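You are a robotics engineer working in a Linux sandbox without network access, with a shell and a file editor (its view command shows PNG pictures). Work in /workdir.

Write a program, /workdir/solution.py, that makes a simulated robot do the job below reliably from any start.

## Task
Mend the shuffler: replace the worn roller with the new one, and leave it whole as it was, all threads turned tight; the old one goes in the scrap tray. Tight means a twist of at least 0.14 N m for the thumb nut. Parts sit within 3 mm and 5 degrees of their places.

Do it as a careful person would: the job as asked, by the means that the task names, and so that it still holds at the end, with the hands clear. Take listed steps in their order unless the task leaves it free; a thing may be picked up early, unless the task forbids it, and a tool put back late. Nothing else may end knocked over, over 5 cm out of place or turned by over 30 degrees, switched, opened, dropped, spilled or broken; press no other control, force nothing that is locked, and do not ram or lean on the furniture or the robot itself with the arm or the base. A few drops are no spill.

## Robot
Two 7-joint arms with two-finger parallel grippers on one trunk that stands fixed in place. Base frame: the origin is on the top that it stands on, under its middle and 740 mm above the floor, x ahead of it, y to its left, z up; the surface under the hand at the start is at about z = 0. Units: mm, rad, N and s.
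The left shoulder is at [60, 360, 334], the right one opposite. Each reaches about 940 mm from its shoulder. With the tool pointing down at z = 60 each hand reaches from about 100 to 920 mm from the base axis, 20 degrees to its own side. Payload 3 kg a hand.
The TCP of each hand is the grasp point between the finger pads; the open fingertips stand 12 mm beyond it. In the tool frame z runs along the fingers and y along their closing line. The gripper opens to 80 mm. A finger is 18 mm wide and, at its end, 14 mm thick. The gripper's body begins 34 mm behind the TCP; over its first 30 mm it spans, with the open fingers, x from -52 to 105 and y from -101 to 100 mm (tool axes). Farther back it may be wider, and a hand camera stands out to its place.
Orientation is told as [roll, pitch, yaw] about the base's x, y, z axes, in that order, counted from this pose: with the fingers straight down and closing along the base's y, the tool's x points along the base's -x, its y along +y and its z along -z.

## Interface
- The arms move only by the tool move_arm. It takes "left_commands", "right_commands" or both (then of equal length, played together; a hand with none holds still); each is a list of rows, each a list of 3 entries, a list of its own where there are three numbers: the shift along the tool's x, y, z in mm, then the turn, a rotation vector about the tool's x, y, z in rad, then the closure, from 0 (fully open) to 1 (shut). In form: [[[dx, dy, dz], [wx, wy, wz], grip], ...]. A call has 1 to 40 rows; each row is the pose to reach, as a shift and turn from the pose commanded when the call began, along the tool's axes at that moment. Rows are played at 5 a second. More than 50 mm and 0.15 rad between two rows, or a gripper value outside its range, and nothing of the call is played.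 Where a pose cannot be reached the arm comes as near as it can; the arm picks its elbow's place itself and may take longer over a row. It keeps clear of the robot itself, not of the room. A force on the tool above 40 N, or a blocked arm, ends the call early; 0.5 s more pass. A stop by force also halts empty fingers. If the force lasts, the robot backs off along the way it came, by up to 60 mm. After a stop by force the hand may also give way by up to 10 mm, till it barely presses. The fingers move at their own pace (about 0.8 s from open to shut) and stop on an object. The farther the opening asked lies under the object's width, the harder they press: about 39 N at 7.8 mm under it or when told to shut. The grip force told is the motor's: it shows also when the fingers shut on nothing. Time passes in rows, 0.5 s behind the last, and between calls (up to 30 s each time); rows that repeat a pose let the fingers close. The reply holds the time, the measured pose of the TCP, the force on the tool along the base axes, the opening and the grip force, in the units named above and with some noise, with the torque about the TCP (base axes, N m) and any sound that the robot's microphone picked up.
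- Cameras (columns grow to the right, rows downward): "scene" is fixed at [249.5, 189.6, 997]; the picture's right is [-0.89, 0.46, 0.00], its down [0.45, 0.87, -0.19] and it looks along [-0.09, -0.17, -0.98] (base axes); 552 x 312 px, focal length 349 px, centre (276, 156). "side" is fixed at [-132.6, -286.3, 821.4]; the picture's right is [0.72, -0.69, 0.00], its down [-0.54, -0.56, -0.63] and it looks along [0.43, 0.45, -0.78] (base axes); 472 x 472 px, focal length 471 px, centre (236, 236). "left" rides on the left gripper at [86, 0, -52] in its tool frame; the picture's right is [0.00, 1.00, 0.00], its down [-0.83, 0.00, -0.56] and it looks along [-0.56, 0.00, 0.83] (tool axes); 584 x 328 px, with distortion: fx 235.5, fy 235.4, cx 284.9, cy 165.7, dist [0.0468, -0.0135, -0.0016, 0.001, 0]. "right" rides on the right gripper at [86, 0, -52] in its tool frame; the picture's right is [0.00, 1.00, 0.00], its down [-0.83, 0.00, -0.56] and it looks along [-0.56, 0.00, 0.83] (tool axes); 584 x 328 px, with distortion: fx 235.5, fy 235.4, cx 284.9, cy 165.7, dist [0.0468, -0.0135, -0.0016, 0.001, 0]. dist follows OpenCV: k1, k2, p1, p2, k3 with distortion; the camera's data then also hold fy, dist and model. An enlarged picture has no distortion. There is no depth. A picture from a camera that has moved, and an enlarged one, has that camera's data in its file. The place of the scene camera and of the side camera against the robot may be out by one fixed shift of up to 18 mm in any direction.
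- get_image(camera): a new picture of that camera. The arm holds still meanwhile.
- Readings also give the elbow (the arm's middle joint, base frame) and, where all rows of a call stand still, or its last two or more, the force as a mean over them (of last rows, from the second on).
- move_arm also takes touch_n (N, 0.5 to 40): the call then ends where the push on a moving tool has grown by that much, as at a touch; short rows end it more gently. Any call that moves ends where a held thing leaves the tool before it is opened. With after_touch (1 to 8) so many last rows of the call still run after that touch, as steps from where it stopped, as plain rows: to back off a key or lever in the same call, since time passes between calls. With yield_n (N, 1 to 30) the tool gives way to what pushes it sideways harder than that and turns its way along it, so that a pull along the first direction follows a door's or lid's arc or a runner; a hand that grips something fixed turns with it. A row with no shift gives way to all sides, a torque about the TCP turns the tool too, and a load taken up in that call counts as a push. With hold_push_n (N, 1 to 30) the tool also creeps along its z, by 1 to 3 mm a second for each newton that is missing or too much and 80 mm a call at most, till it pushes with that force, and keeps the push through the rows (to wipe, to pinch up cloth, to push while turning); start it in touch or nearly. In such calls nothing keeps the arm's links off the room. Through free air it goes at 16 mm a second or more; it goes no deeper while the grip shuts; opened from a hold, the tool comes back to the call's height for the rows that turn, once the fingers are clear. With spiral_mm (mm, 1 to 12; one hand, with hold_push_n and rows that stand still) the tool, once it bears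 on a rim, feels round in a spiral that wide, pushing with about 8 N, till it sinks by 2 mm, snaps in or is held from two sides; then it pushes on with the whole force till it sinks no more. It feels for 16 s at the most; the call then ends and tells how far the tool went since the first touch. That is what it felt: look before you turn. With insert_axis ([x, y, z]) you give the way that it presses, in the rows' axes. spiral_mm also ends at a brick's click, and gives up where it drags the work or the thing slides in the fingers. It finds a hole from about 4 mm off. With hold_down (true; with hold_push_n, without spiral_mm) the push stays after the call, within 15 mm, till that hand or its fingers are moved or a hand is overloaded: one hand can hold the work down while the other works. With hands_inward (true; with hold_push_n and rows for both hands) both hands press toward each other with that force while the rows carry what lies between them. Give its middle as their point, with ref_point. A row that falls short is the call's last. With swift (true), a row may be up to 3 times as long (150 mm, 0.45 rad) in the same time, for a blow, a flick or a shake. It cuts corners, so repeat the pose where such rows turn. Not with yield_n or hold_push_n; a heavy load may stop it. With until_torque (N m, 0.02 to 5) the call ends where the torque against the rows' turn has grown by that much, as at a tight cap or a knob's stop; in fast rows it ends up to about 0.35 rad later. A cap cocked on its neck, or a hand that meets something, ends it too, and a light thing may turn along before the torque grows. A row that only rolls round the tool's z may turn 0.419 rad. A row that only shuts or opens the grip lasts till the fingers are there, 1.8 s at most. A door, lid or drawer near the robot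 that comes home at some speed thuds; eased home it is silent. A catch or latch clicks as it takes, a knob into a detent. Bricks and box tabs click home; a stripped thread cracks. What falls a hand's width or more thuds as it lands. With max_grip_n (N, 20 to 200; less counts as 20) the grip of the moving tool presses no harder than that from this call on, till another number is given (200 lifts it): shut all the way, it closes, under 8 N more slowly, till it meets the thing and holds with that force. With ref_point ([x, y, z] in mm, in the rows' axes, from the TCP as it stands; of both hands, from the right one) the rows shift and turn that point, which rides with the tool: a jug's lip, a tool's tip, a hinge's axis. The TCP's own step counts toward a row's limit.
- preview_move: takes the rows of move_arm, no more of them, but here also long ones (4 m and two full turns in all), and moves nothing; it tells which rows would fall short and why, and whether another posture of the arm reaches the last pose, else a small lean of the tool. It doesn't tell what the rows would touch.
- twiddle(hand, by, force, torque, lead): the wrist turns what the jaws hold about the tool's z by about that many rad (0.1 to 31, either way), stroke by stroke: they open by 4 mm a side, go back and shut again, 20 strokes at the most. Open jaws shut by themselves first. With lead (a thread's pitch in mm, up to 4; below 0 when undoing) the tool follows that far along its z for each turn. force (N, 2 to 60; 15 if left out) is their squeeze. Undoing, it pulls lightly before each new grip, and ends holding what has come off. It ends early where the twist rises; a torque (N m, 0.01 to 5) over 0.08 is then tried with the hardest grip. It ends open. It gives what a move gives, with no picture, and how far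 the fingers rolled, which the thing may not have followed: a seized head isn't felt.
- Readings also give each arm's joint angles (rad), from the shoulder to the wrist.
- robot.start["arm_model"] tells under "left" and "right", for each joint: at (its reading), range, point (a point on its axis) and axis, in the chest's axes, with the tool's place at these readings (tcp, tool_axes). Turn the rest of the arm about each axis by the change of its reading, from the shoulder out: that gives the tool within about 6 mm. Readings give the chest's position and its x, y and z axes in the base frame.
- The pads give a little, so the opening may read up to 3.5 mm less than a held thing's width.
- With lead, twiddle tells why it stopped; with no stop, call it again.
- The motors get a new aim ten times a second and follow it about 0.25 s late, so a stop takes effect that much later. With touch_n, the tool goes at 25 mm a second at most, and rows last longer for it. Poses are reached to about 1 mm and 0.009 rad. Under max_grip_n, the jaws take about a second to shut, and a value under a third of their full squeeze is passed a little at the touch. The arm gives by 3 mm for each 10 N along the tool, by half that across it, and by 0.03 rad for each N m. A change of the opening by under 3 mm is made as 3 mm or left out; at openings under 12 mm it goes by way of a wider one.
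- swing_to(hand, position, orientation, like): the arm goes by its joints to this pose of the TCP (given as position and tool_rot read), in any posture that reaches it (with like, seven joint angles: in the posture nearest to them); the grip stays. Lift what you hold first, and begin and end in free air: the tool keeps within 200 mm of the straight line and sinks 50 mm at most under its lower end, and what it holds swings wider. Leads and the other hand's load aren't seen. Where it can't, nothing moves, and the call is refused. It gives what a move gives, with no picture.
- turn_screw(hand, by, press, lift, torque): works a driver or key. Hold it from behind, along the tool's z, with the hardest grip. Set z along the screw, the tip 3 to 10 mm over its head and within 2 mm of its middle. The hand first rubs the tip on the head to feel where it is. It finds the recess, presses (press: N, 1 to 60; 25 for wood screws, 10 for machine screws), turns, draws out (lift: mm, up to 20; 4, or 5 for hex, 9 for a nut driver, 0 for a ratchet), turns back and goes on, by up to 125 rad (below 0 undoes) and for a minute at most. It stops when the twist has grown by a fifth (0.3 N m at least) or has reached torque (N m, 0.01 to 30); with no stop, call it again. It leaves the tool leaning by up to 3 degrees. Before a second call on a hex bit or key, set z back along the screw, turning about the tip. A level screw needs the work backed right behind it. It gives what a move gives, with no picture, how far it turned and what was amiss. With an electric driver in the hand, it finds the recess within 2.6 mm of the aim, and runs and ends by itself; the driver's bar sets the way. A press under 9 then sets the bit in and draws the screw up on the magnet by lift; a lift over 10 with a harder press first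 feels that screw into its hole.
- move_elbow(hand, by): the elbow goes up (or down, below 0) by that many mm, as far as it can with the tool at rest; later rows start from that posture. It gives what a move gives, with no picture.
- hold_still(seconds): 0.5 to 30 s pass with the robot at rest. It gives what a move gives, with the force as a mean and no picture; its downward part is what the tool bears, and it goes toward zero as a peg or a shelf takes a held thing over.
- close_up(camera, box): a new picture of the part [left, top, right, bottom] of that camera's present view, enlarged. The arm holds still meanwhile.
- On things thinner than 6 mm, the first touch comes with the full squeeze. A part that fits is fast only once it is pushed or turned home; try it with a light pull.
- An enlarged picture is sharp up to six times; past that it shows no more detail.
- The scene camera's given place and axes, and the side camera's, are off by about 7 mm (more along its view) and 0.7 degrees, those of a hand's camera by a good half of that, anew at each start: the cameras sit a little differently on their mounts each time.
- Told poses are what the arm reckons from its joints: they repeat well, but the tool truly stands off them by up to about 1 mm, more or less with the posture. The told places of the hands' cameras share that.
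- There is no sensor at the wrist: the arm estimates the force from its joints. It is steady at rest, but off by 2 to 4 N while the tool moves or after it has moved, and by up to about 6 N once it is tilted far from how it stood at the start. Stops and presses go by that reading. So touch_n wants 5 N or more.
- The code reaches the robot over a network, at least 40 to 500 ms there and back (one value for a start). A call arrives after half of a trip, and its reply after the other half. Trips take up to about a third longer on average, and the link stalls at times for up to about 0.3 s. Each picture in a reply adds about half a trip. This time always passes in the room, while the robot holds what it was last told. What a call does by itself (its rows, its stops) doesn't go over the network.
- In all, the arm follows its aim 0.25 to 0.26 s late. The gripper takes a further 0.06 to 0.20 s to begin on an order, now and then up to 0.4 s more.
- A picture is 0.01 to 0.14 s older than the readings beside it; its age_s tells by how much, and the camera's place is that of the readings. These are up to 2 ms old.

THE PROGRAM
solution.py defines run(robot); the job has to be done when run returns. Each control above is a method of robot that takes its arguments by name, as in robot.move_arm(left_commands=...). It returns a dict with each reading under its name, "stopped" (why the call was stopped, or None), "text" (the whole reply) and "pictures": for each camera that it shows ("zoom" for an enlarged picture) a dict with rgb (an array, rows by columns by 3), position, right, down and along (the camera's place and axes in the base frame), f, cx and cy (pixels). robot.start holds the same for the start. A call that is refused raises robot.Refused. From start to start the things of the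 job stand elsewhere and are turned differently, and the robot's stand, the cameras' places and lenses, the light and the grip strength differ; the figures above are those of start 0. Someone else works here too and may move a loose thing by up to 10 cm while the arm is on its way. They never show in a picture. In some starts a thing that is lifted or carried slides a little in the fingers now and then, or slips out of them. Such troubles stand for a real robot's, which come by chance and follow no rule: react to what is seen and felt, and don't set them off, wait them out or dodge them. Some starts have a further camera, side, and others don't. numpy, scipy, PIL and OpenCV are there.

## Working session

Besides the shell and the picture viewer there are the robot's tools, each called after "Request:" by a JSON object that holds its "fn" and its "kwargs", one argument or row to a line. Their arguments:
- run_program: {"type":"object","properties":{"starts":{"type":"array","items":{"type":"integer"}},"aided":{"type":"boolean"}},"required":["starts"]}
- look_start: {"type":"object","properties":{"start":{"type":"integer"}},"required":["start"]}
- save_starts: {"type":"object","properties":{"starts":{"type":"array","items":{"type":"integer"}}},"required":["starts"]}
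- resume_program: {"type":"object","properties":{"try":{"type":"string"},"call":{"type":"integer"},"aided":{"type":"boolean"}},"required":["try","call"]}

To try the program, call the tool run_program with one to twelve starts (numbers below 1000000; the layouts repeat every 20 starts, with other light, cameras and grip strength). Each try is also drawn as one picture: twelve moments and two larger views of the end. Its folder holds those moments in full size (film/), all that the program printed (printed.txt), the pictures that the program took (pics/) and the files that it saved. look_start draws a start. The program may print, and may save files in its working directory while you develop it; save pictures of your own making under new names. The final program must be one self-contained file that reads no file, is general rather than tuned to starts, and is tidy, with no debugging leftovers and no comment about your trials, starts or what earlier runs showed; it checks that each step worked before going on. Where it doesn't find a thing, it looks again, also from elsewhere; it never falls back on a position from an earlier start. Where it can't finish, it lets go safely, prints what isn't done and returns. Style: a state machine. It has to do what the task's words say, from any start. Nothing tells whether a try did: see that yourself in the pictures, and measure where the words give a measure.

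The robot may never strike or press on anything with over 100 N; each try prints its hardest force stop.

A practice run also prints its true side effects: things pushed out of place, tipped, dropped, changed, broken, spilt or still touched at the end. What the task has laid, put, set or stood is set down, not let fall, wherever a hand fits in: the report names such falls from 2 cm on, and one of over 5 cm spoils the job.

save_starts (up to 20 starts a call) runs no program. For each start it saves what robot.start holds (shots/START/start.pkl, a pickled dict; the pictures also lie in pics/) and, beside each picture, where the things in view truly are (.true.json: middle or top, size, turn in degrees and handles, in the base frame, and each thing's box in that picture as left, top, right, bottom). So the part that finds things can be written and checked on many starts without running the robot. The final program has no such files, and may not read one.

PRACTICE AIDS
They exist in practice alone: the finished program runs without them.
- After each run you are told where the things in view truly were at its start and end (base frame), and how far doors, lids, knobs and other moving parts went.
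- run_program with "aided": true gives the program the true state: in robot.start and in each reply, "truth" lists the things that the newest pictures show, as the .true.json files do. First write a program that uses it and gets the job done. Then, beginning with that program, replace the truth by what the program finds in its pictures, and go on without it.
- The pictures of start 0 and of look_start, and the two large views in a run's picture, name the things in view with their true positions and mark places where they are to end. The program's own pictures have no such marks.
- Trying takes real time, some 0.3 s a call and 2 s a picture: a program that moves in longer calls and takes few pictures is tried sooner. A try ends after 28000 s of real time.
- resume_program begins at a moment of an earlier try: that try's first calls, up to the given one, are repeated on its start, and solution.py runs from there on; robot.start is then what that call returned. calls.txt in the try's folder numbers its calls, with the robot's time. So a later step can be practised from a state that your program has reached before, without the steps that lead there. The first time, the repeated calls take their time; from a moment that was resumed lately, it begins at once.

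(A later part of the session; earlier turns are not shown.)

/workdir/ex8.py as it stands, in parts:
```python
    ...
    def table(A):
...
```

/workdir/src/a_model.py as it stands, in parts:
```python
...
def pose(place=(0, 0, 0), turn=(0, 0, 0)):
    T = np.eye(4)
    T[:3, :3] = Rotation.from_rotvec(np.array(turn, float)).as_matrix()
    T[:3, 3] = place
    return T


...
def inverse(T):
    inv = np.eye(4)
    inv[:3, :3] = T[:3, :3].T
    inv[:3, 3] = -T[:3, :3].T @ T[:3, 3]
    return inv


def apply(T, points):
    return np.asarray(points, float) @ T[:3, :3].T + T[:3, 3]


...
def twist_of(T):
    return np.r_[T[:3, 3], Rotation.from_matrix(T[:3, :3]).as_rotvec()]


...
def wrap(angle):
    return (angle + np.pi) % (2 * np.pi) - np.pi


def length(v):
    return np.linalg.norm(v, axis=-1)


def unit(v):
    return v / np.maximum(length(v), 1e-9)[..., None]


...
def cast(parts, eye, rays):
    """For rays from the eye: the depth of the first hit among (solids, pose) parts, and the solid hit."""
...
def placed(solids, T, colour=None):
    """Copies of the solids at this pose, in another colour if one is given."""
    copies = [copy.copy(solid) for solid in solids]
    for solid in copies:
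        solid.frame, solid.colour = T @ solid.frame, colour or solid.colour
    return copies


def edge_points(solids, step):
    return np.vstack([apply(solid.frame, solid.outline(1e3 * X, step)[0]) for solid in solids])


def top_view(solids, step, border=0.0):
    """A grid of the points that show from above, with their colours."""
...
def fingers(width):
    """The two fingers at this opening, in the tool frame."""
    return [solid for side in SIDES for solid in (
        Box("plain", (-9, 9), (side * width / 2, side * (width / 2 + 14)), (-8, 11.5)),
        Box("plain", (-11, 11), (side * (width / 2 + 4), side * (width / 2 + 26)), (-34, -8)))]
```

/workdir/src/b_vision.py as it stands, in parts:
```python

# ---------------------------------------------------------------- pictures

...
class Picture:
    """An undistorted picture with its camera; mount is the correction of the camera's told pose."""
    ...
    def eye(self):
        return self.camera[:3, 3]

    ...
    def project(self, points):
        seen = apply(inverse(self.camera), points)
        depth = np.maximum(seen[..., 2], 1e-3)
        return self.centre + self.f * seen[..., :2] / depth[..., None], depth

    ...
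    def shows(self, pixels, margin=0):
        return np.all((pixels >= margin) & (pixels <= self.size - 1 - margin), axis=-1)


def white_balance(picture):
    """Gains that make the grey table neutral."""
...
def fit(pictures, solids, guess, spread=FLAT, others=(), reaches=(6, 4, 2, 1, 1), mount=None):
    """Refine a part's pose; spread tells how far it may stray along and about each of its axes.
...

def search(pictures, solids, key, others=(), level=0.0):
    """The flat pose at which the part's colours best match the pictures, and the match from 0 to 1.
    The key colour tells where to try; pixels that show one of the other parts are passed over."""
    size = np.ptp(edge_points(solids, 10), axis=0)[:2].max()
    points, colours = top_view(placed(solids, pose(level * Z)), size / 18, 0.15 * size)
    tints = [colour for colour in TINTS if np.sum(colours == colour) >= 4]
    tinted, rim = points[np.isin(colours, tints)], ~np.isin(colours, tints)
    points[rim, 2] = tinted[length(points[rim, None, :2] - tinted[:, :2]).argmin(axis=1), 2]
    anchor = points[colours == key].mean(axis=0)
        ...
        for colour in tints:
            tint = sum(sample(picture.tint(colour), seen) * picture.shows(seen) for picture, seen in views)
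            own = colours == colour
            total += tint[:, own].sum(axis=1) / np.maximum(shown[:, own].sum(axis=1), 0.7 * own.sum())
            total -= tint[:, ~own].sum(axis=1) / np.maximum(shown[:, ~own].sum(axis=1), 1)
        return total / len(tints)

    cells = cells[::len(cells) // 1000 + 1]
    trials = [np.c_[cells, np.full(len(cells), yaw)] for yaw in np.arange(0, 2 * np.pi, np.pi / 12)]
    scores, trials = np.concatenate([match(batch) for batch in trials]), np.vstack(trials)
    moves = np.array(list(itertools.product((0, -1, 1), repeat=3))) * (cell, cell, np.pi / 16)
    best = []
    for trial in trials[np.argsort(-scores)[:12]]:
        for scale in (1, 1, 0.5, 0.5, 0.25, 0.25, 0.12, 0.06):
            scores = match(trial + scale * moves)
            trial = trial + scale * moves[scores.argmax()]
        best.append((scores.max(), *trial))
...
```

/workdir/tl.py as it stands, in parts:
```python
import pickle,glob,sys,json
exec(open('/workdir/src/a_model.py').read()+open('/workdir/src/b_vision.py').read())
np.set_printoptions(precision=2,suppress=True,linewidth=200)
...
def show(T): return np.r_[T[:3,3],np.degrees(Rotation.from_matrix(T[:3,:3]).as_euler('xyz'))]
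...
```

```bash
cd /workdir && python3 - <<'EOF'
s=open('src/b_vision.py').read()
s=s.replace("def search(pictures, solids, key, others=(), level=0.0):","def search(pictures, solids, key, others=(), level=0.0, yaws=np.arange(24) * np.pi / 12):")
s=s.replace("for yaw in np.arange(0, 2 * np.pi, np.pi / 12)]","for yaw in yaws]")
open('src/b_vision.py','w').write(s)
EOF
cat > src/c_arm.py <<'EOF'


# ---------------------------------------------------------------- the arm

# A stance is the tool's [x, y, z, roll, pitch, yaw] as the robot tells it, with the yaw unwrapped.
TOOL_DOWN = pose(turn=np.pi * Y)
OPENING = 80.0
YAW_RANGE = (-1.95, 3.5)


class Retry(Exception):
    """A step did not work out; the state is entered again."""


class Slipped(Retry):
    """What the hand held has left it."""


def tool_at(stance):
    return pose(stance[:3], Rotation.from_euler("xyz", stance[3:]).as_rotvec()) @ TOOL_DOWN


def raised(stance, by):
    return stance + np.r_[0, 0, by, 0, 0, 0]


def backed(stance, by):
    return stance - np.r_[by * tool_at(stance)[:3, 2], 0, 0, 0]


def between(stances, step, turn):
    """Stances along straight lines through the given ones, without the first."""
    out = []
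    for a, b in zip(stances, stances[1:]):
        count = int(max(length((b - a)[:3]) / step, np.abs((b - a)[3:]).sum() / turn)) + 1
        out += [a + (b - a) * k / count for k in range(1, count + 1)]
    return out


class Arm:
    """One arm and its last readings. Moves are made from where the tool was last measured."""

    def __init__(self, robot, side):
        self.robot, self.side, self.reply = robot, side, robot.start
        self.shoulder = np.array(robot.start["arm_model"][side]["point"][1]) + robot.start["chest position"]
        self.closure = 0.0

    def read(self, name):
        return np.array(self.reply[f"{self.side}_{name}"], float)

    @property
    def width(self):
        return float(self.read("grip_width"))

    @property
    def stance(self):
        stance = np.r_[self.read("position"), self.read("tool_rot")]
        yaw = self.bearing(stance) - self.read("joint angles")[6]
        stance[5] = yaw + wrap(stance[5] - yaw)
        return stance

    @property
    def place(self):
        return tool_at(self.stance)

    def bearing(self, point):
        return np.arctan2(point[1] - self.shoulder[1], point[0] - self.shoulder[0])

    def stance_for(self, tool):
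        """The stance of this tool pose, or None where the wrist can't turn so far or the arm folds too tightly."""
        stance = np.r_[tool[:3, 3], Rotation.from_matrix((tool @ TOOL_DOWN)[:3, :3]).as_euler("xyz")]
        middle = self.bearing(stance) + np.mean(YAW_RANGE)
        stance[5] = middle + wrap(stance[5] - middle)
        along = tool[:3, 2]
        inward = self.shoulder - (stance[:3] - 207 * along)
        wrist = inward - 88 * unit(inward - along * (inward @ along))
        if abs(stance[5] - middle) > np.ptp(YAW_RANGE) / 2 or not 225 < length(wrist) < 700:
            return None
        return stance

    def call(self, name, **arguments):
        self.reply = getattr(self.robot, name)(**arguments)
        return self.reply["stopped"]

    def rows(self, stances):
        here = inverse(self.place)
        twists = [twist_of(here @ tool_at(stance)) for stance in stances]
        return [[twist[:3].tolist(), twist[3:].tolist(), self.closure] for twist in twists]

    def play(self, rows, **options):
        return self.call("move_arm", **{f"{self.side}_commands": rows}, **options)

    def reaches(self, stances):
        rows = self.rows(between([self.stance] + list(stances), 250, 0.8))
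        return "fall short" not in self.robot.preview_move(**{f"{self.side}_commands": rows})["text"]

    def move(self, stances, step=45.0, rest=1, **options):
        """Go through the stances. Tells why the arm stopped early, or None."""
        todo = between([self.stance] + list(stances), step, 0.14)
        todo += todo[-1:] * rest
        while todo:
            stopped = self.play(self.rows(todo[:40]), **options)
            if stopped or length((self.stance - todo[:40][-1])[:3]) > 12:
                return stopped or "the arm fell short"
            todo = todo[40:]
        return None

    def open_to(self, width):
        self.closure = float(np.clip(1 - width / OPENING, 0, 1))
        return self.play([[[0, 0, 0], [0, 0, 0], self.closure]] * 2)

    def settle(self):
        return self.call("hold_still", seconds=0.5)
EOF
cat > src/d_world.py <<'EOF'


# ---------------------------------------------------------------- what is known of the things

class Thing:
    """A part. Its pose is told in the frame of its carrier: another thing, the arm, or the table (None)."""

    def __init__(self, name, solids, key=None, carrier=None, local=None, level=0.0):
        self.name, self.key, self.level = name, key, level
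        self.carrier, self.local = carrier, local
        self.shape(solids)

    def shape(self, solids):
        self.solids = solids
        corners = edge_points(solids, 10)
        step = max(3.0, np.ptp(corners, axis=0).max() / 30)
        top, colours = top_view(solids, step)
        self.cloud = np.vstack([edge_points(solids, step), top[colours != "table"]])

    @property
    def known(self):
        return self.local is not None and getattr(self.carrier, "known", True)

    @property
    def place(self):
        return self.local if self.carrier is None else self.carrier.place @ self.local

    def put(self, place, carrier=None):
        self.carrier = carrier
        self.local = place if carrier is None else inverse(carrier.place) @ place


CAMERA_TILT = 0.598
HUB = np.array([340.0, 20.0])
LOOKOUTS = [(320, -120, 1.3), (320, 130, 1.3), (360, 260, 0.3), (380, -260, 2.2), (430, 400, 1.3), (250, 20, 0.3)]


class Worker:
    """The right arm with its camera: looks, measures, and moves clear of what it knows."""

    def __init__(self, robot):
        self.robot, self.arm = robot, Arm(robot, "right")
        self.things = []
        self.gains, self.mount = np.ones(3), np.eye(4)
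        self.lens = Picture(robot.start["pictures"]["right"], self.gains)
        self.told_camera = inverse(self.arm.place) @ self.lens.told
        self.stand = edge_points(STAND, 12)
        self.stand = np.vstack([self.stand] + [self.stand[self.stand[:, 2] == 0] + z * Z for z in range(20, 400, 20)])
        self.stand = self.stand[(self.stand[:, 2] < 100) | (self.stand[:, 1] > 200)]

    # ------------------------------------------------------------ keeping clear

    @property
    def held(self):
        return next((thing for thing in self.things if thing.carrier is self.arm), None)

    def parts(self, without=()):
        return [(thing.solids, thing.place) for thing in self.things
                if thing.known and thing not in without and thing.carrier is not self.arm]

    def hand_parts(self, tool, without=()):
        parts = [(fingers(self.arm.width), tool)]
        if self.held and self.held not in without:
            parts.append((self.held.solids, tool @ self.held.local))
        return parts

    def obstacles(self, without=()):
        return np.vstack([self.stand] + [apply(thing.place, thing.cloud) for thing in self.things
                                         if thing.known and thing not in without and thing.carrier is not self.arm])

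    def clear(self, stances, obstacles, margin, width=None, load=True):
        """Whether fingers and load keep this margin from the obstacles and the table, and the hand 6 mm more."""
        tips = fingers(self.arm.width if width is None else width)
        if self.held and load:
            tips = tips + placed(self.held.solids, self.held.local)
        groups = [(solids, edge_points(solids, 40), need) for solids, need in ((HAND, margin + 6), (tips, margin))]
        for stance in stances:
            tool = tool_at(stance)
            near = apply(inverse(tool), obstacles[length(obstacles - stance[:3]) < 300])
            for solids, corners, need in groups:
                inside = np.all((near > corners.min(axis=0) - 40) & (near < corners.max(axis=0) + 40), axis=1)
                if apply(tool, corners)[:, 2].min() < need or gap(solids, near[inside]) < need:
                    return False
        return True

    def route(self, goal, onward=()):
        """A clear way up, across and down to the goal from which the arm also reaches the onward stances."""
        start, obstacles = self.arm.stance, self.obstacles()
        base, previews = max(start[2], goal[2]), 0
        for rise, swerve in ((0, 0), (30, 0), (60, 0), (100, 0), (60, 120), (150, 0), (150, 160), (240, 0), (240, 160)):
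            up, over = raised(start, base + rise - start[2]), raised(goal, base + rise - goal[2])
            for stance in (up, over):
                stance[:2] += unit(HUB - stance[:2]) * min(swerve, length(HUB - stance[:2]))
            path = [up, over, goal]
            if (self.clear(between([up, over], 20, 0.2), obstacles, 10)
                    and self.clear(between([over, goal], 15, 0.2), obstacles, 3)
                    and (not swerve or self.clear(between([start, up], 15, 0.2), obstacles, 3))
                    and (previews == 0 or swerve)):
                previews += 1
                if self.arm.reaches(path + list(onward)):
                    return path
        return None

    def go(self, stances, **options):
        stopped = self.arm.move(stances, **options)
        self.check_load()
        if stopped:
            raise Retry(f"the arm stopped on its way: {stopped}")

    def check_load(self):
        if self.held and (self.arm.width < self.held_width - 4 or "left the" in (self.arm.reply["stopped"] or "")):
            thing = self.held
            thing.put(thing.place)
            raise Slipped(thing)

    def visit(self, options, tries=30):
        """Go to the first of the options that can be reached. Each is a list of stances, of which only the
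        first is gone to, and anything that the caller wants back."""
        for stances, tag in itertools.islice(options, tries):
            path = self.route(stances[0], stances[1:])
            if path:
                self.go(path)
                return stances, tag
        raise Retry("there is no clear way there")

    # ------------------------------------------------------------ looking

    def camera_at(self, tool):
        """The hand camera's geometry with the tool at this pose."""
        self.lens.camera = tool @ self.told_camera @ self.mount
        return self.lens

    def snap(self, points=None, margin=0.0):
        """A picture of the hand camera, enlarged on these points if any are given."""
        self.arm.settle()
        lens = self.camera_at(self.arm.place)
        low, high = np.zeros(2), lens.size
        if points is not None:
            pixels, depth = lens.project(points)
            border = margin * lens.f / max(depth.min(), 50)
            low = np.clip(pixels.min(axis=0) - border, 0, lens.size - 60)
            high = np.clip(pixels.max(axis=0) + border, low + 60, lens.size)
        reply = self.robot.close_up(camera="right", box=[int(v) for v in (*low, *high)])
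        return Picture(reply["pictures"]["zoom"], self.gains, self.mount)

    def lookout(self, x, y, yaw):
        stance = np.array([x, y, 480, 0, 0.4, yaw])
        stance[:3] -= tool_at(stance)[:3, :3] @ self.told_camera[:3, 3]
        self.visit([([stance], None)])
        return self.snap()

    def fixed_views(self):
        """Pictures of the cameras that stand in the room."""
        for name, raw in self.robot.start["pictures"].items():
            if name not in ("left", "right"):
                raw = self.robot.close_up(camera=name, box=[0, 0, *raw["rgb"].shape[1::-1]])["pictures"]["zoom"]
                yield Picture(raw, white_balance(Picture(raw, 1.0)))

    def viewpoints(self, points, subject, distance, yaw, taken):
        """Stances from which the camera sees the points, best first: near this yaw, away from those taken."""
        middle, obstacles, options = points.mean(axis=0), self.obstacles(), []
        for turn, pitch, ahead, aside, further in itertools.product(
                np.arange(-8, 8) * np.pi / 8, (0, 0.35, -0.3, 0.65), (0.3, 0.05), (0, 0.5, -0.5), (1, 1.4)):
            crowding = sum(max(0, 1.5 - abs(wrap(yaw + turn - other))) for other in taken)
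            cost = 0.4 * abs(turn) + 2 * crowding + 1.5 * abs(pitch) + 2 * (0.3 - ahead) + abs(aside) + 2 * further
            options.append((cost, yaw + turn, pitch, ahead, aside, further))
        for _, turn, pitch, ahead, aside, further in sorted(options):
            tool = tool_at(np.array([0, 0, 0, 0, pitch, turn]))
            sight = unit(np.array([-np.sin(CAMERA_TILT - ahead), aside, np.cos(CAMERA_TILT - ahead)]))
            tool[:3, 3] = middle - apply(tool, self.told_camera[:3, 3] + further * distance * sight)
            stance = self.arm.stance_for(tool)
            if stance is None or not self.clear([stance], obstacles, 10):
                continue
            lens = self.camera_at(tool)
            hidden = cast(self.parts(subject) + self.hand_parts(tool) + [(STAND, np.eye(4))], lens.eye, points - lens.eye)[0]
            if np.mean(lens.shows(lens.project(points)[0], 8) & (hidden > 0.95)) > 0.75:
                yield [stance], None

    def family(self, thing):
        return [thing] + [other for other in self.things if other.carrier is thing]

    def model(self, thing):
        """The thing's solids together with those of what it carries."""
        return thing.solids + [solid for other in self.family(thing)[1:] for solid in placed(other.solids, other.local)]

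    def key_of(self, thing):
        colours = {solid.colour for solid in self.model(thing)}
        return "red" if "red" in colours else thing.key

    def focus(self, thing):
        """Points on the thing that a picture of it should show."""
        cloud = thing.cloud[length(thing.cloud[:, :2]) < 90]
        cloud = cloud[cloud[:, 2] > cloud[:, 2].max() - 30]
        return apply(thing.place, cloud[::len(cloud) // 60 + 1])

    def fit_thing(self, thing, pictures, guess, **options):
        others = self.parts(self.family(thing)) + self.hand_parts(self.arm.place)
        return fit(pictures, self.model(thing), guess, others=others, **options)

    def spot(self, thing, picture):
        """Search one picture for a thing that stands on the table."""
        others = self.parts(self.family(thing))
        found, score = search([picture], self.model(thing), self.key_of(thing), others, thing.level)
        return (found, score) if score > 0.45 else (None, 0.0)

    def find(self, thing):
        """Look all over the table for the thing, until a picture shows it."""
        thing.local = None
        lookouts = (self.lookout(*spot) for spot in LOOKOUTS)
        for picture in itertools.chain(itertools.islice(lookouts, 3), self.fixed_views(), lookouts):
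            found, _ = self.spot(thing, picture)
            if found is not None:
                return thing.put(found)
        raise Retry(f"the {thing.name} is not to be seen")

    def measure(self, thing, yaw=None, views=2):
        """Measure a thing from several sides. Gives the pictures."""
        size = np.ptp(self.focus(thing), axis=0)[:2].max()
        pictures, taken = [], []
        for misses in itertools.count():
            if misses > 3:
                raise Retry(f"the {thing.name} could not be measured")
            while len(pictures) < views:
                wanted = self.arm.stance[5] if yaw is None else yaw + (len(pictures) < views - 1) * 0.01
                self.visit(self.viewpoints(self.focus(thing), self.family(thing), 135 + 0.4 * size, wanted, taken))
                taken.append(self.arm.stance[5])
                picture = self.snap(self.focus(thing), 12)
                if not self.confirm(thing, pictures, picture):
                    pictures = []
                    self.recover(thing)
                    break
                pictures.append(picture)
            else:
                return pictures

    def confirm(self, thing, pictures, picture):
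        """Whether the new picture shows the thing where it was; if so its pose is refined with it."""
        spread = thing.spread
        found, share, _ = self.fit_thing(thing, [picture], thing.place, spread=spread)
        moved = length(apply(found @ inverse(thing.place), self.focus(thing)) - self.focus(thing)).max()
        if share < 0.45 or (pictures and moved > 2.5):
            return False
        if pictures:
            found, _, _ = self.fit_thing(thing, pictures + [picture], found, spread=spread, reaches=(2, 1, 1))
        thing.put(found, thing.carrier)
        return True

    def recover(self, thing):
        """A thing is not where it was: find it anew, or that which carries it."""
        if thing.carrier is not None:
            self.measure(thing.carrier)
            return
        found, _ = self.spot(thing, self.snap())
        if found is None:
            self.find(thing)
        else:
            thing.put(found)
EOF
```

```text
(no output)
```

```bash
cd /workdir && ls && wc -l src/*.py && cat src/a_model.py
```

```text
base.py
ex1.py
ex2.py
ex3.py
ex4.py
ex5.py
ex6.py
ex7.py
ex8.py
mont.py
ortho.py
pics
runs
shots
solution.py
src
start0
t1.py
t2.py
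t3.py
t4.py
t5.py
t6.py
tab.py
tl.py
v
  255 src/a_model.py
  259 src/b_vision.py
  113 src/c_arm.py
  257 src/d_world.py
  884 total
"""Mend the card shuffler: swap its worn roller for the new one.

The right arm does the work. Every part is found by colour and then measured by fitting the
edges of a simple solid model to pictures of the hand camera. Units: mm, rad, N.
"""
import copy
import itertools

import cv2
import numpy as np
from scipy.spatial.transform import Rotation

X, Y, Z = np.eye(3)


# ---------------------------------------------------------------- poses (4 x 4 matrices)

def pose(place=(0, 0, 0), turn=(0, 0, 0)):
    T = np.eye(4)
    T[:3, :3] = Rotation.from_rotvec(np.array(turn, float)).as_matrix()
    T[:3, 3] = place
    return T


def upright(x, y, z=0.0, yaw=0.0):
    return pose((x, y, z), yaw * Z)


def inverse(T):
    inv = np.eye(4)
    inv[:3, :3] = T[:3, :3].T
    inv[:3, 3] = -T[:3, :3].T @ T[:3, 3]
    return inv


def apply(T, points):
    return np.asarray(points, float) @ T[:3, :3].T + T[:3, 3]


def shifted(T, by):
    return pose(by) @ T


def twist_of(T):
    return np.r_[T[:3, 3], Rotation.from_matrix(T[:3, :3]).as_rotvec()]


def yaw_of(T):
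    return np.arctan2(T[1, 0], T[0, 0])


def wrap(angle):
    return (angle + np.pi) % (2 * np.pi) - np.pi


def length(v):
    return np.linalg.norm(v, axis=-1)


def unit(v):
    return v / np.maximum(length(v), 1e-9)[..., None]


# ---------------------------------------------------------------- solids

class Box:
    """A box along its part's axes, or along those of a frame within the part."""

    def __init__(self, colour, x, y, z, frame=np.eye(4), fillet=0.0):
        span = np.sort(np.array([x, y, z], float))
        self.colour, self.fillet = colour, fillet
        self.half = (span[:, 1] - span[:, 0]) / 2
        self.frame = frame @ pose(span.mean(axis=1))

    def slab(self, eye, rays, axis):
        along = np.where(np.abs(rays[:, axis]) < 1e-9, 1e-9, rays[:, axis])
        middle, half = -eye[axis] / along, self.half[axis] / np.abs(along)
        return middle - half, middle + half

    def hit(self, eye, rays):
        near, far = zip(*(self.slab(eye, rays, axis) for axis in range(3)))
        near, far = np.max(near, axis=0), np.min(far, axis=0)
        return np.where((near <= far) & (near > 0), near, np.inf)

    def distance(self, points):
        out = np.abs(points) - self.half
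        return length(np.maximum(out, 0)) + np.minimum(out.max(axis=-1), 0)

    def inset(self, normals):
        """How far the rounded edges fall short of sharp ones in these directions."""
        return self.fillet * (np.abs(normals).sum(axis=1) - 1)

    def lines(self, eye):
        for axis, sign in itertools.product(range(3), itertools.product((-1, 1), repeat=2)):
            corner = self.half * np.insert(sign, axis, 0)
            yield corner, np.eye(3)[axis], self.half[axis]

    def outline(self, eye, step):
        """Points on the edges, and the edges' directions there."""
        points, tangents = [], []
        for middle, along, half in self.lines(eye):
            count = int(2 * half / step) + 1
            points.append(middle + np.outer((np.arange(count) + 0.5) / count * 2 - 1, along * half))
            tangents.append(np.tile(along, (count, 1)))
        return np.vstack(points), np.vstack(tangents)


class Cylinder(Box):
    """A cylinder along z, or along the z of a frame within the part."""

    def __init__(self, colour, radius, z, frame=np.eye(4), fillet=0.0):
        super().__init__(colour, (-radius, radius), (-radius, radius), z, frame, fillet)
        self.radius = radius

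    def hit(self, eye, rays):
        square = np.maximum((rays[:, :2] ** 2).sum(axis=1), 1e-12)
        middle = -(rays[:, :2] @ eye[:2]) / square
        inside = middle ** 2 - (eye[:2] @ eye[:2] - self.radius ** 2) / square
        half = np.sqrt(np.maximum(inside, 0))
        near, far = self.slab(eye, rays, 2)
        near, far = np.maximum(near, middle - half), np.minimum(far, middle + half)
        return np.where((inside > 0) & (near <= far) & (near > 0), near, np.inf)

    def distance(self, points):
        out = np.stack([length(points[..., :2]) - self.radius, np.abs(points[..., 2]) - self.half[2]], -1)
        return length(np.maximum(out, 0)) + np.minimum(out.max(axis=-1), 0)

    def inset(self, normals):
        return self.fillet * (length(normals[:, :2]) + np.abs(normals[:, 2]) - 1)

    def lines(self, eye):
        spread = np.arccos(self.radius / max(length(eye[:2]), self.radius))
        for angle in np.arctan2(eye[1], eye[0]) + np.array([-spread, spread]):
            yield self.radius * np.array([np.cos(angle), np.sin(angle), 0]), Z, self.half[2]

    def outline(self, eye, step):
        points, tangents = super().outline(eye, step)
        angles = np.linspace(0, 2 * np.pi, max(8, int(2 * np.pi * self.radius / step)), endpoint=False)
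        ring = np.c_[np.cos(angles), np.sin(angles), 0 * angles]
        rims = [self.radius * ring + end * self.half[2] * Z for end in (-1, 1)]
        return np.vstack([points] + rims), np.vstack([tangents] + 2 * [np.cross(Z, ring)])


def cast(parts, eye, rays):
    """For rays from the eye: the depth of the first hit among (solids, pose) parts, and the solid hit."""
    depth, hits = np.full(len(rays), np.inf), np.full(len(rays), None)
    for solids, T in parts:
        for solid in solids:
            inv = inverse(T @ solid.frame)
            reach = solid.hit(apply(inv, eye), rays @ inv[:3, :3].T)
            hits[reach < depth] = solid
            depth = np.minimum(depth, reach)
    return depth, hits


def colours_of(hits):
    return np.array([solid.colour if solid else "table" for solid in hits])


def placed(solids, T, colour=None):
    """Copies of the solids at this pose, in another colour if one is given."""
    copies = [copy.copy(solid) for solid in solids]
    for solid in copies:
        solid.frame, solid.colour = T @ solid.frame, colour or solid.colour
    return copies


def edge_points(solids, step):
    return np.vstack([apply(solid.frame, solid.outline(1e3 * X, step)[0]) for solid in solids])


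def top_view(solids, step, border=0.0):
    """A grid of the points that show from above, with their colours."""
    corners = edge_points(solids, 10)
    low, high = corners.min(axis=0) - border, corners.max(axis=0) + border
    axes = [(low[k] + high[k]) / 2 + step * np.arange(-n, n + 1)
            for k, n in enumerate(((high - low)[:2] / step / 2).astype(int))]
    grid = np.array([(x, y, 0.0) for x in axes[0] for y in axes[1]])
    eye = (low + high) / 2 + 1e5 * Z
    depth, hits = cast([(solids, np.eye(4))], eye, grid - eye)
    return eye + (grid - eye) * np.minimum(depth, 1)[:, None], colours_of(hits)


def gap(solids, points):
    """The least distance of the points from the solids."""
    return min(solid.distance(apply(inverse(solid.frame), points)).min(initial=1e3) for solid in solids)


# ---------------------------------------------------------------- the parts

SIDES = (-1, 1)
STUD_Y, STUD_TOP, SEAT_Z, PLATE = 58.0, 90.5, 75.0, 4.0
SLOT_X, SLOT_Z, REST_Z = 24.5, 68.6, 19.0
ROLLER_RADIUS, AXLE_HALF = 11.0, 34.0
NUT_HEIGHT = 23.8
WALL_X, WALL_TOP = -53.1, 29.4
TRAY_FLOOR = 4.0
ALONG_Y = pose(turn=np.pi / 2 * X)

# The shuffler's origin is on the table, midway between the studs; its x points to the card bin.
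# Solids of the colour "plain" hide what is behind them and are kept clear of, but are not measured.
SHUFFLER = [
    Box("black", (-62.7, 66.7), (-67.6, 67.6), (0, 55), fillet=4.3),
    Box("steel", (-53.1, 54.9), (-22.05, 22.05), (54, 55.1)),
    Box("plain", (66.7, 157), (-68, 68), (0, 15.5)),
    Box("green", (66.7, 148.7), (-59.9, 59.9), (15.5, 16.5)),
    Box("plain", (148.7, 155), (-66, 66), (15, 62)),
    Box("plain", (66.7, 148.7), (59.9, 66), (15, 62)),
] + [Cylinder("black", 7.2, (55, SEAT_Z), pose(side * STUD_Y * Y), 0.7) for side in SIDES] + [
    Box("plain", (slot * SLOT_X - 8, slot * SLOT_X + 8), (side * 24, side * 37), (55, 75))
    for slot in SIDES for side in SIDES]

STUD = [Cylinder("steel", 3.05, (SEAT_Z - STUD_TOP, 0), fillet=1.0)]

FEEDER = [Box("red", x, (-22.7, 22.7), (0, PLATE), fillet=0.4) for x in ((-58.9, -36.3), (-13.5, 13.5), (36.3, 61))] + [
    Box("red", (WALL_X - 5.8, WALL_X + 5.8), (-29.8, 29.8), (2, WALL_TOP), fillet=1.8),
] + [solid for side in SIDES for solid in (
    Box("red", (-58.9, 61), (side * 22.7, side * 41), (0, PLATE), fillet=0.4),
    Box("red", (-11.95, 11.95), (side * 41, side * 67.7), (0, PLATE), fillet=0.4),
    Box("red", (-51, 61), (side * 33, side * 36.9), (2, 11.4), fillet=0.7))]

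NUT = [Cylinder("brass", 11.7, (12.4, NUT_HEIGHT), fillet=0.4), Cylinder("brass", 7.3, (0, 12.4))]
# On the feeder a nut's flanks mirror the red plate, so only its top is measured there.
SEATED_NUT = [Cylinder("brass", 11.55, (NUT_HEIGHT - 0.5, NUT_HEIGHT - 0.3)),
              Cylinder("plain", 11.4, (12.4, NUT_HEIGHT - 0.5)), Cylinder("plain", 7.3, (0, 12.4))]

ROLLER = [Cylinder("orange", ROLLER_RADIUS, (-19.85, 19.85), ALONG_Y, 0.5),
          Cylinder("plain", 7, (-22, 22), ALONG_Y), Cylinder("plain", 3, (-AXLE_HALF, AXLE_HALF), ALONG_Y)]
WORN_ROLLER = placed(ROLLER, np.eye(4), "plain")

REST = [Box("plain", (-25, 25), (-40, 40), (0, 4))] + [
    Box("plain", (side * 4, side * 11.5), (end * 24.5, end * 32.3), (4, 21)) for side in SIDES for end in SIDES]

TRAY = [Box("blue", (-61, 61), (-46, 46), (0, TRAY_FLOOR))] + [solid for side in SIDES for solid in (
    Box("blue", (-61, 61), (side * 46, side * 48.5), (0, 24.5)),
    Box("blue", (side * 61, side * 63.5), (-46, 46), (0, 24.5)))]

LEAFLET = [Box("cream", (-210, 210), (0, 3), (0, 305), pose(-96 * Y, -0.52 * X)),
           Box("plain", (-205, 205), (-60, 96), (0, 50))]

# The left arm's base and the camera mast, drawn slim: the robot itself has the last word on them.
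STAND = [Cylinder("plain", 58, (0, 400), pose((60, 360, 0))), Box("plain", (-60, 62), (-30, 30), (0, 95))]

HAND = [Box("plain", (-28, 28), (-102, 102), (-100, -34)),
        Box("plain", (-54, 0), (-40, 40), (-100, -42)),
        Box("plain", (28, 112), (-20, 20), (-100, -36)),
        Cylinder("plain", 50, (-170, -100)),
        Cylinder("plain", 70, (-270, -170))]


def fingers(width):
    """The two fingers at this opening, in the tool frame."""
    return [solid for side in SIDES for solid in (
        Box("plain", (-9, 9), (side * width / 2, side * (width / 2 + 14)), (-8, 11.5)),
        Box("plain", (-11, 11), (side * (width / 2 + 4), side * (width / 2 + 26)), (-34, -8)))]
```

```bash
cd /workdir && cat src/b_vision.py
```

```text
# ---------------------------------------------------------------- pictures

# hue (degrees): middle, full half-width, outer half-width; saturation: none below, full from
TINTS = {"red": (358, 10, 18, 0.22, 0.42), "orange": (27, 7, 12, 0.58, 0.72), "brass": (44, 8, 14, 0.28, 0.45),
         "wood": (33, 8, 14, 0.22, 0.35), "blue": (215, 20, 35, 0.25, 0.45), "green": (140, 25, 45, 0.22, 0.42),
         "cream": (45, 20, 35, 0.06, 0.11)}
PALE = {"wood": (0.62, 0.74), "cream": (0.28, 0.36)}


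def ramp(value, low, high):
    return np.clip((value - low) / (high - low), 0, 1)


class Picture:
    """An undistorted picture with its camera; mount is the correction of the camera's told pose."""

    def __init__(self, raw, gains, mount=np.eye(4)):
        self.told = np.eye(4)
        axes = np.array([raw["right"], raw["down"], raw["along"]], float).T
        self.told[:3, :3] = Rotation.from_matrix(axes).as_matrix()
        self.told[:3, 3] = raw["position"]
        self.camera = self.told @ mount
        self.f, self.centre = raw["f"], np.array([raw["cx"], raw["cy"]]) - 0.5
        self.rgb = cv2.GaussianBlur((raw["rgb"] * gains / 255).astype(np.float32), (0, 0), 0.8)
        self.size = np.array(self.rgb.shape[1::-1])
        self.hsv = cv2.cvtColor(self.rgb, cv2.COLOR_RGB2HSV)
        self.tints = {}

    @property
    def eye(self):
        return self.camera[:3, 3]

    def tint(self, colour):
        """How much each pixel has this colour, from 0 to 1."""
        if colour not in self.tints:
            hue, saturation, value = np.moveaxis(self.hsv, 2, 0)
            middle, full, outer, low, high = TINTS[colour]
            share = ramp(np.abs((hue - middle + 180) % 360 - 180), outer, full) * ramp(saturation, low, high)
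            if colour in PALE:
                share *= 1 - ramp(saturation, *PALE[colour])
            self.tints[colour] = (share * ramp(value, 0.04, 0.08)).astype(np.float32)
        return self.tints[colour]

    def project(self, points):
        seen = apply(inverse(self.camera), points)
        depth = np.maximum(seen[..., 2], 1e-3)
        return self.centre + self.f * seen[..., :2] / depth[..., None], depth

    def sights(self, pixels):
        """Rays in the camera's axes, of depth 1."""
        return np.c_[(pixels - self.centre) / self.f, np.ones(len(pixels))]

    def rays(self, pixels):
        return self.sights(pixels) @ self.camera[:3, :3].T

    def planes(self, pixels, normals):
        """Normals (camera axes) of the planes through the camera and edges with these pixel normals."""
        return unit(np.c_[normals, -(self.sights(pixels)[:, :2] * normals).sum(axis=1)])

    def on_level(self, pixels, z):
        rays = self.rays(pixels)
        return self.eye + rays * ((z - self.eye[2]) / np.minimum(rays[:, 2], -1e-3))[:, None]

    def shows(self, pixels, margin=0):
        return np.all((pixels >= margin) & (pixels <= self.size - 1 - margin), axis=-1)


def white_balance(picture):
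    """Gains that make the grey table neutral."""
    spots = np.array([(x, y, 0) for x in range(130, 420, 6) for y in range(-300, 400, 6)])
    pixels = picture.project(spots)[0]
    rgb = sample(picture.rgb, pixels[picture.shows(pixels)][None])[0] + 1e-3
    shares = rgb / rgb.mean(axis=1, keepdims=True)
    grey = np.median(shares, axis=0)
    for band in (0.1, 0.05, 0.03):
        near = np.abs(shares - grey).max(axis=1) < band
        if near.any():
            grey = np.median(shares[near], axis=0)
    return 1 / grey


def sample(image, pixels):
    pixels = pixels.astype(np.float32)
    return cv2.remap(image, pixels[..., 0], pixels[..., 1], cv2.INTER_LINEAR, borderMode=cv2.BORDER_REPLICATE)


# ---------------------------------------------------------------- measuring a part by its edges

SIDE_PX = 3.0


def expected_edges(picture, solids, T, others, step):
    """Where the part should show a change of colour: points, outward normals (pixels) and both colours."""
    points, tangents, owners = [], [], []
    for solid in solids:
        if solid.colour != "plain":
            frame = T @ solid.frame
            on, along = solid.outline(apply(inverse(frame), picture.eye), step)
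            points.append(apply(frame, on))
            tangents.append(along @ frame[:3, :3].T)
            owners += [solid] * len(on)
    points, tangents, owners = np.vstack(points), np.vstack(tangents), np.array(owners)
    pixels, depth = picture.project(points)
    run = picture.project(points + 0.1 * tangents)[0] - pixels
    keep = picture.shows(pixels, 2 * SIDE_PX) & (depth > 20) & (length(run) * depth / picture.f > 0.03)
    points, pixels, depth, owners = points[keep], pixels[keep], depth[keep], owners[keep]
    normals = unit(run[keep] @ np.array([[0, 1], [-1, 0]]))
    offsets = np.array([-1.5 * SIDE_PX, -0.3, 0.3, 1.5 * SIDE_PX])
    rays = picture.rays((pixels + offsets[:, None, None] * normals).reshape(-1, 2))
    reach, hits = cast([(solids, T)] + list(others), picture.eye, rays)
    reach, colours, hits = reach.reshape(4, -1), colours_of(hits).reshape(4, -1), hits.reshape(4, -1)
    flip = hits[2] == owners
    reach, colours, hits = (np.where(flip, rows[::-1], rows) for rows in (reach, colours, hits))
    normals[flip] *= -1
    keep = ((hits[1] == owners) & (colours[0] == colours[1]) & (colours[2] != colours[1])
            & (colours[3] != colours[1]) & (reach[2] > depth - 1.5))
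    tinted = np.isin(colours[1], list(TINTS))
    keep &= tinted | ((colours[2] == colours[3]) & (
        ((colours[1] == "black") & np.isin(colours[2], ("table", "green")))
        | ((colours[1] == "steel") & np.isin(colours[2], ("black", "red", "blue")))))
    points, normals, owners = points[keep], normals[keep], owners[keep]
    outward = picture.planes(pixels[keep], normals) @ picture.camera[:3, :3].T
    for solid in solids:
        own = owners == solid
        points[own] -= outward[own] * solid.inset(outward[own] @ (T @ solid.frame)[:3, :3])[:, None]
    return points, normals, colours[1][keep], colours[2][keep]


def edge_marks(picture, solids, T, others, reach, step):
    """Seek each expected edge within reach (mm). A mark is a point of the part, the normal of the plane
    through the camera and the edge found (camera axes), and a weight that is 0 where none was found."""
    points, normals, inner, outer = expected_edges(picture, solids, T, others, step)
    if not len(points):
        return np.zeros((0, 3)), np.zeros((0, 3)), np.zeros(0)
    pixels, depth = picture.project(points)
    span = np.maximum(reach * picture.f / depth, 2.0)
    side = int(2 * SIDE_PX)
    offsets = np.arange(-int(2 * span.max()) - side, int(2 * span.max()) + side + 1) / 2
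    probes = pixels[:, None] + offsets[None, :, None] * normals[:, None]
    rgb = sample(picture.rgb, probes)
    light = rgb.mean(axis=2) + 0.04
    change = length(np.gradient(rgb, axis=1))
    likeness = np.zeros((len(points), len(offsets) - 2 * side))
    for colour, beyond in set(zip(inner, outer)):
        rows = (inner == colour) & (outer == beyond)
        if colour in TINTS:
            level = sample(picture.tint(colour), probes[rows])
        elif beyond in TINTS:
            level = -sample(picture.tint(beyond), probes[rows])
        else:
            level = np.log(light[rows]) * (2.5 if colour == "steel" else -2.5)
        likeness[rows] = np.clip(level[:, :-2 * side] - level[:, 2 * side:], 0, 1)
    offsets, change = offsets[side:-side], change[:, side:-side]
    peaks = (change >= np.roll(change, 1, axis=1)) & (change >= np.roll(change, -1, axis=1))
    score = peaks * likeness * np.sqrt(change) * (1 - 0.4 * np.abs(offsets) / span[:, None])
    score[np.abs(offsets) > span[:, None]] = 0
    best = score[:, 1:-1].argmax(axis=1) + 1
    rows = np.arange(len(best))
    before, at, after = (change[rows, best + k] for k in (-1, 0, 1))
    fine = np.clip(0.25 * (before - after) / np.minimum(before - 2 * at + after, -1e-9), -0.25, 0.25)
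    planes = picture.planes(pixels + (offsets[best] + fine)[:, None] * normals, normals)
    weights = (score[rows, best] > 0) * ramp(likeness[rows, best], 0.2, 0.6)
    return apply(inverse(T), points), planes, weights


FLAT = np.array([20, 20, 0.01, 1e-4, 1e-4, 0.5])
MOUNT_SPREAD = np.array([4, 4, 4, 0.01, 0.01, 0.01])


def fit(pictures, solids, guess, spread=FLAT, others=(), reaches=(6, 4, 2, 1, 1), mount=None):
    """Refine a part's pose; spread tells how far it may stray along and about each of its axes.
    With a mount given, the camera's mount is refined too. Gives the pose, the share of the expected
    edges that were found in place, and the mount."""
    T, share = guess, 0.0
    step = np.clip(sum(solid.half.sum() for solid in solids) / 150, 1.0, 2.5)
    firmness = 1 / np.r_[spread, MOUNT_SPREAD if mount is not None else np.full(6, 1e-6)] ** 2
    for reach in reaches:
        marks = [edge_marks(picture, solids, T, others, reach, step) for picture in pictures]
        weights = np.concatenate([mark[2] for mark in marks])
        if weights.sum() < 10:
            return T, 0.0, mount
        for _ in range(4):
            misses, slopes = [], []
            for picture, (points, planes, _) in zip(pictures, marks):
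                view = inverse(picture.camera) @ T
                seen, normals = apply(view, points), planes @ view[:3, :3]
                misses.append((seen * planes).sum(axis=1))
                slopes.append(np.c_[normals, np.cross(points, normals), -planes, -np.cross(seen, planes)])
            misses, slopes = np.concatenate(misses), np.vstack(slopes)
            trust = weights / (1 + (misses / (0.3 * reach)) ** 2) ** 2
            trust *= min(1, 60 * len(pictures) / trust.sum()) / 0.3 ** 2
            strayed = np.r_[twist_of(inverse(guess) @ T), np.zeros(6) if mount is None else twist_of(mount)]
            move = -np.linalg.solve(slopes.T @ (slopes * trust[:, None]) + np.diag(firmness),
                                    slopes.T @ (trust * misses) + firmness * strayed)
            T = T @ pose(move[:3], move[3:6])
            if mount is not None:
                mount = mount @ pose(move[6:9], move[9:])
                for picture in pictures:
                    picture.camera = picture.told @ mount
        share = np.mean((weights > 0.3) & (np.abs(misses) < 0.7 * reach))
    return T, share, mount


# ---------------------------------------------------------------- finding a part by its colours

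def on_table(points):
    return (points[:, 0] > 40) & (points[:, 0] < 760) & (np.abs(points[:, 1]) < 580)


def search(pictures, solids, key, others=(), level=0.0, yaws=np.arange(24) * np.pi / 12):
    """The flat pose at which the part's colours best match the pictures, and the match from 0 to 1.
    The key colour tells where to try; pixels that show one of the other parts are passed over."""
    size = np.ptp(edge_points(solids, 10), axis=0)[:2].max()
    points, colours = top_view(placed(solids, pose(level * Z)), size / 18, 0.15 * size)
    tints = [colour for colour in TINTS if np.sum(colours == colour) >= 4]
    tinted, rim = points[np.isin(colours, tints)], ~np.isin(colours, tints)
    points[rim, 2] = tinted[length(points[rim, None, :2] - tinted[:, :2]).argmin(axis=1), 2]
    anchor = points[colours == key].mean(axis=0)
    cell = 0.15 * np.ptp(points[colours == key], axis=0)[:2].min()

    seeds = []
    for picture in pictures:
        pixels = np.argwhere(picture.tint(key)[::2, ::2] > 0.5)[:, ::-1] * 2.0
        pixels = pixels[::len(pixels) // 5000 + 1]
        pixels = pixels[np.isinf(cast(others, picture.eye, picture.rays(pixels))[0])]
        seeds.append(picture.on_level(pixels, anchor[2]))
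    seeds = np.vstack(seeds)
    cells = np.unique(np.round(seeds[on_table(seeds), :2] / cell), axis=0) * cell
    if not len(cells):
        return None, 0.0

    def match(trials):
        cos, sin = np.cos(trials[:, 2:]), np.sin(trials[:, 2:])
        dx, dy = (points - anchor)[:, :2].T
        world = np.stack([trials[:, :1] + cos * dx - sin * dy, trials[:, 1:2] + sin * dx + cos * dy,
                          points[:, 2] + 0 * cos], axis=-1)
        views = [(picture, picture.project(world)[0]) for picture in pictures]
        shown, total = sum(picture.shows(seen) for picture, seen in views), 0
        for colour in tints:
            tint = sum(sample(picture.tint(colour), seen) * picture.shows(seen) for picture, seen in views)
            own = colours == colour
            total += tint[:, own].sum(axis=1) / np.maximum(shown[:, own].sum(axis=1), 0.7 * own.sum())
            total -= tint[:, ~own].sum(axis=1) / np.maximum(shown[:, ~own].sum(axis=1), 1)
        return total / len(tints)

    cells = cells[::len(cells) // 1000 + 1]
    trials = [np.c_[cells, np.full(len(cells), yaw)] for yaw in yaws]
    scores, trials = np.concatenate([match(batch) for batch in trials]), np.vstack(trials)
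    moves = np.array(list(itertools.product((0, -1, 1), repeat=3))) * (cell, cell, np.pi / 16)
    best = []
    for trial in trials[np.argsort(-scores)[:12]]:
        for scale in (1, 1, 0.5, 0.5, 0.25, 0.25, 0.12, 0.06):
            scores = match(trial + scale * moves)
            trial = trial + scale * moves[scores.argmax()]
        best.append((scores.max(), *trial))
    score, x, y, yaw = max(best)
    return upright(x, y, level, yaw) @ pose((-anchor[0], -anchor[1], 0)), score
```

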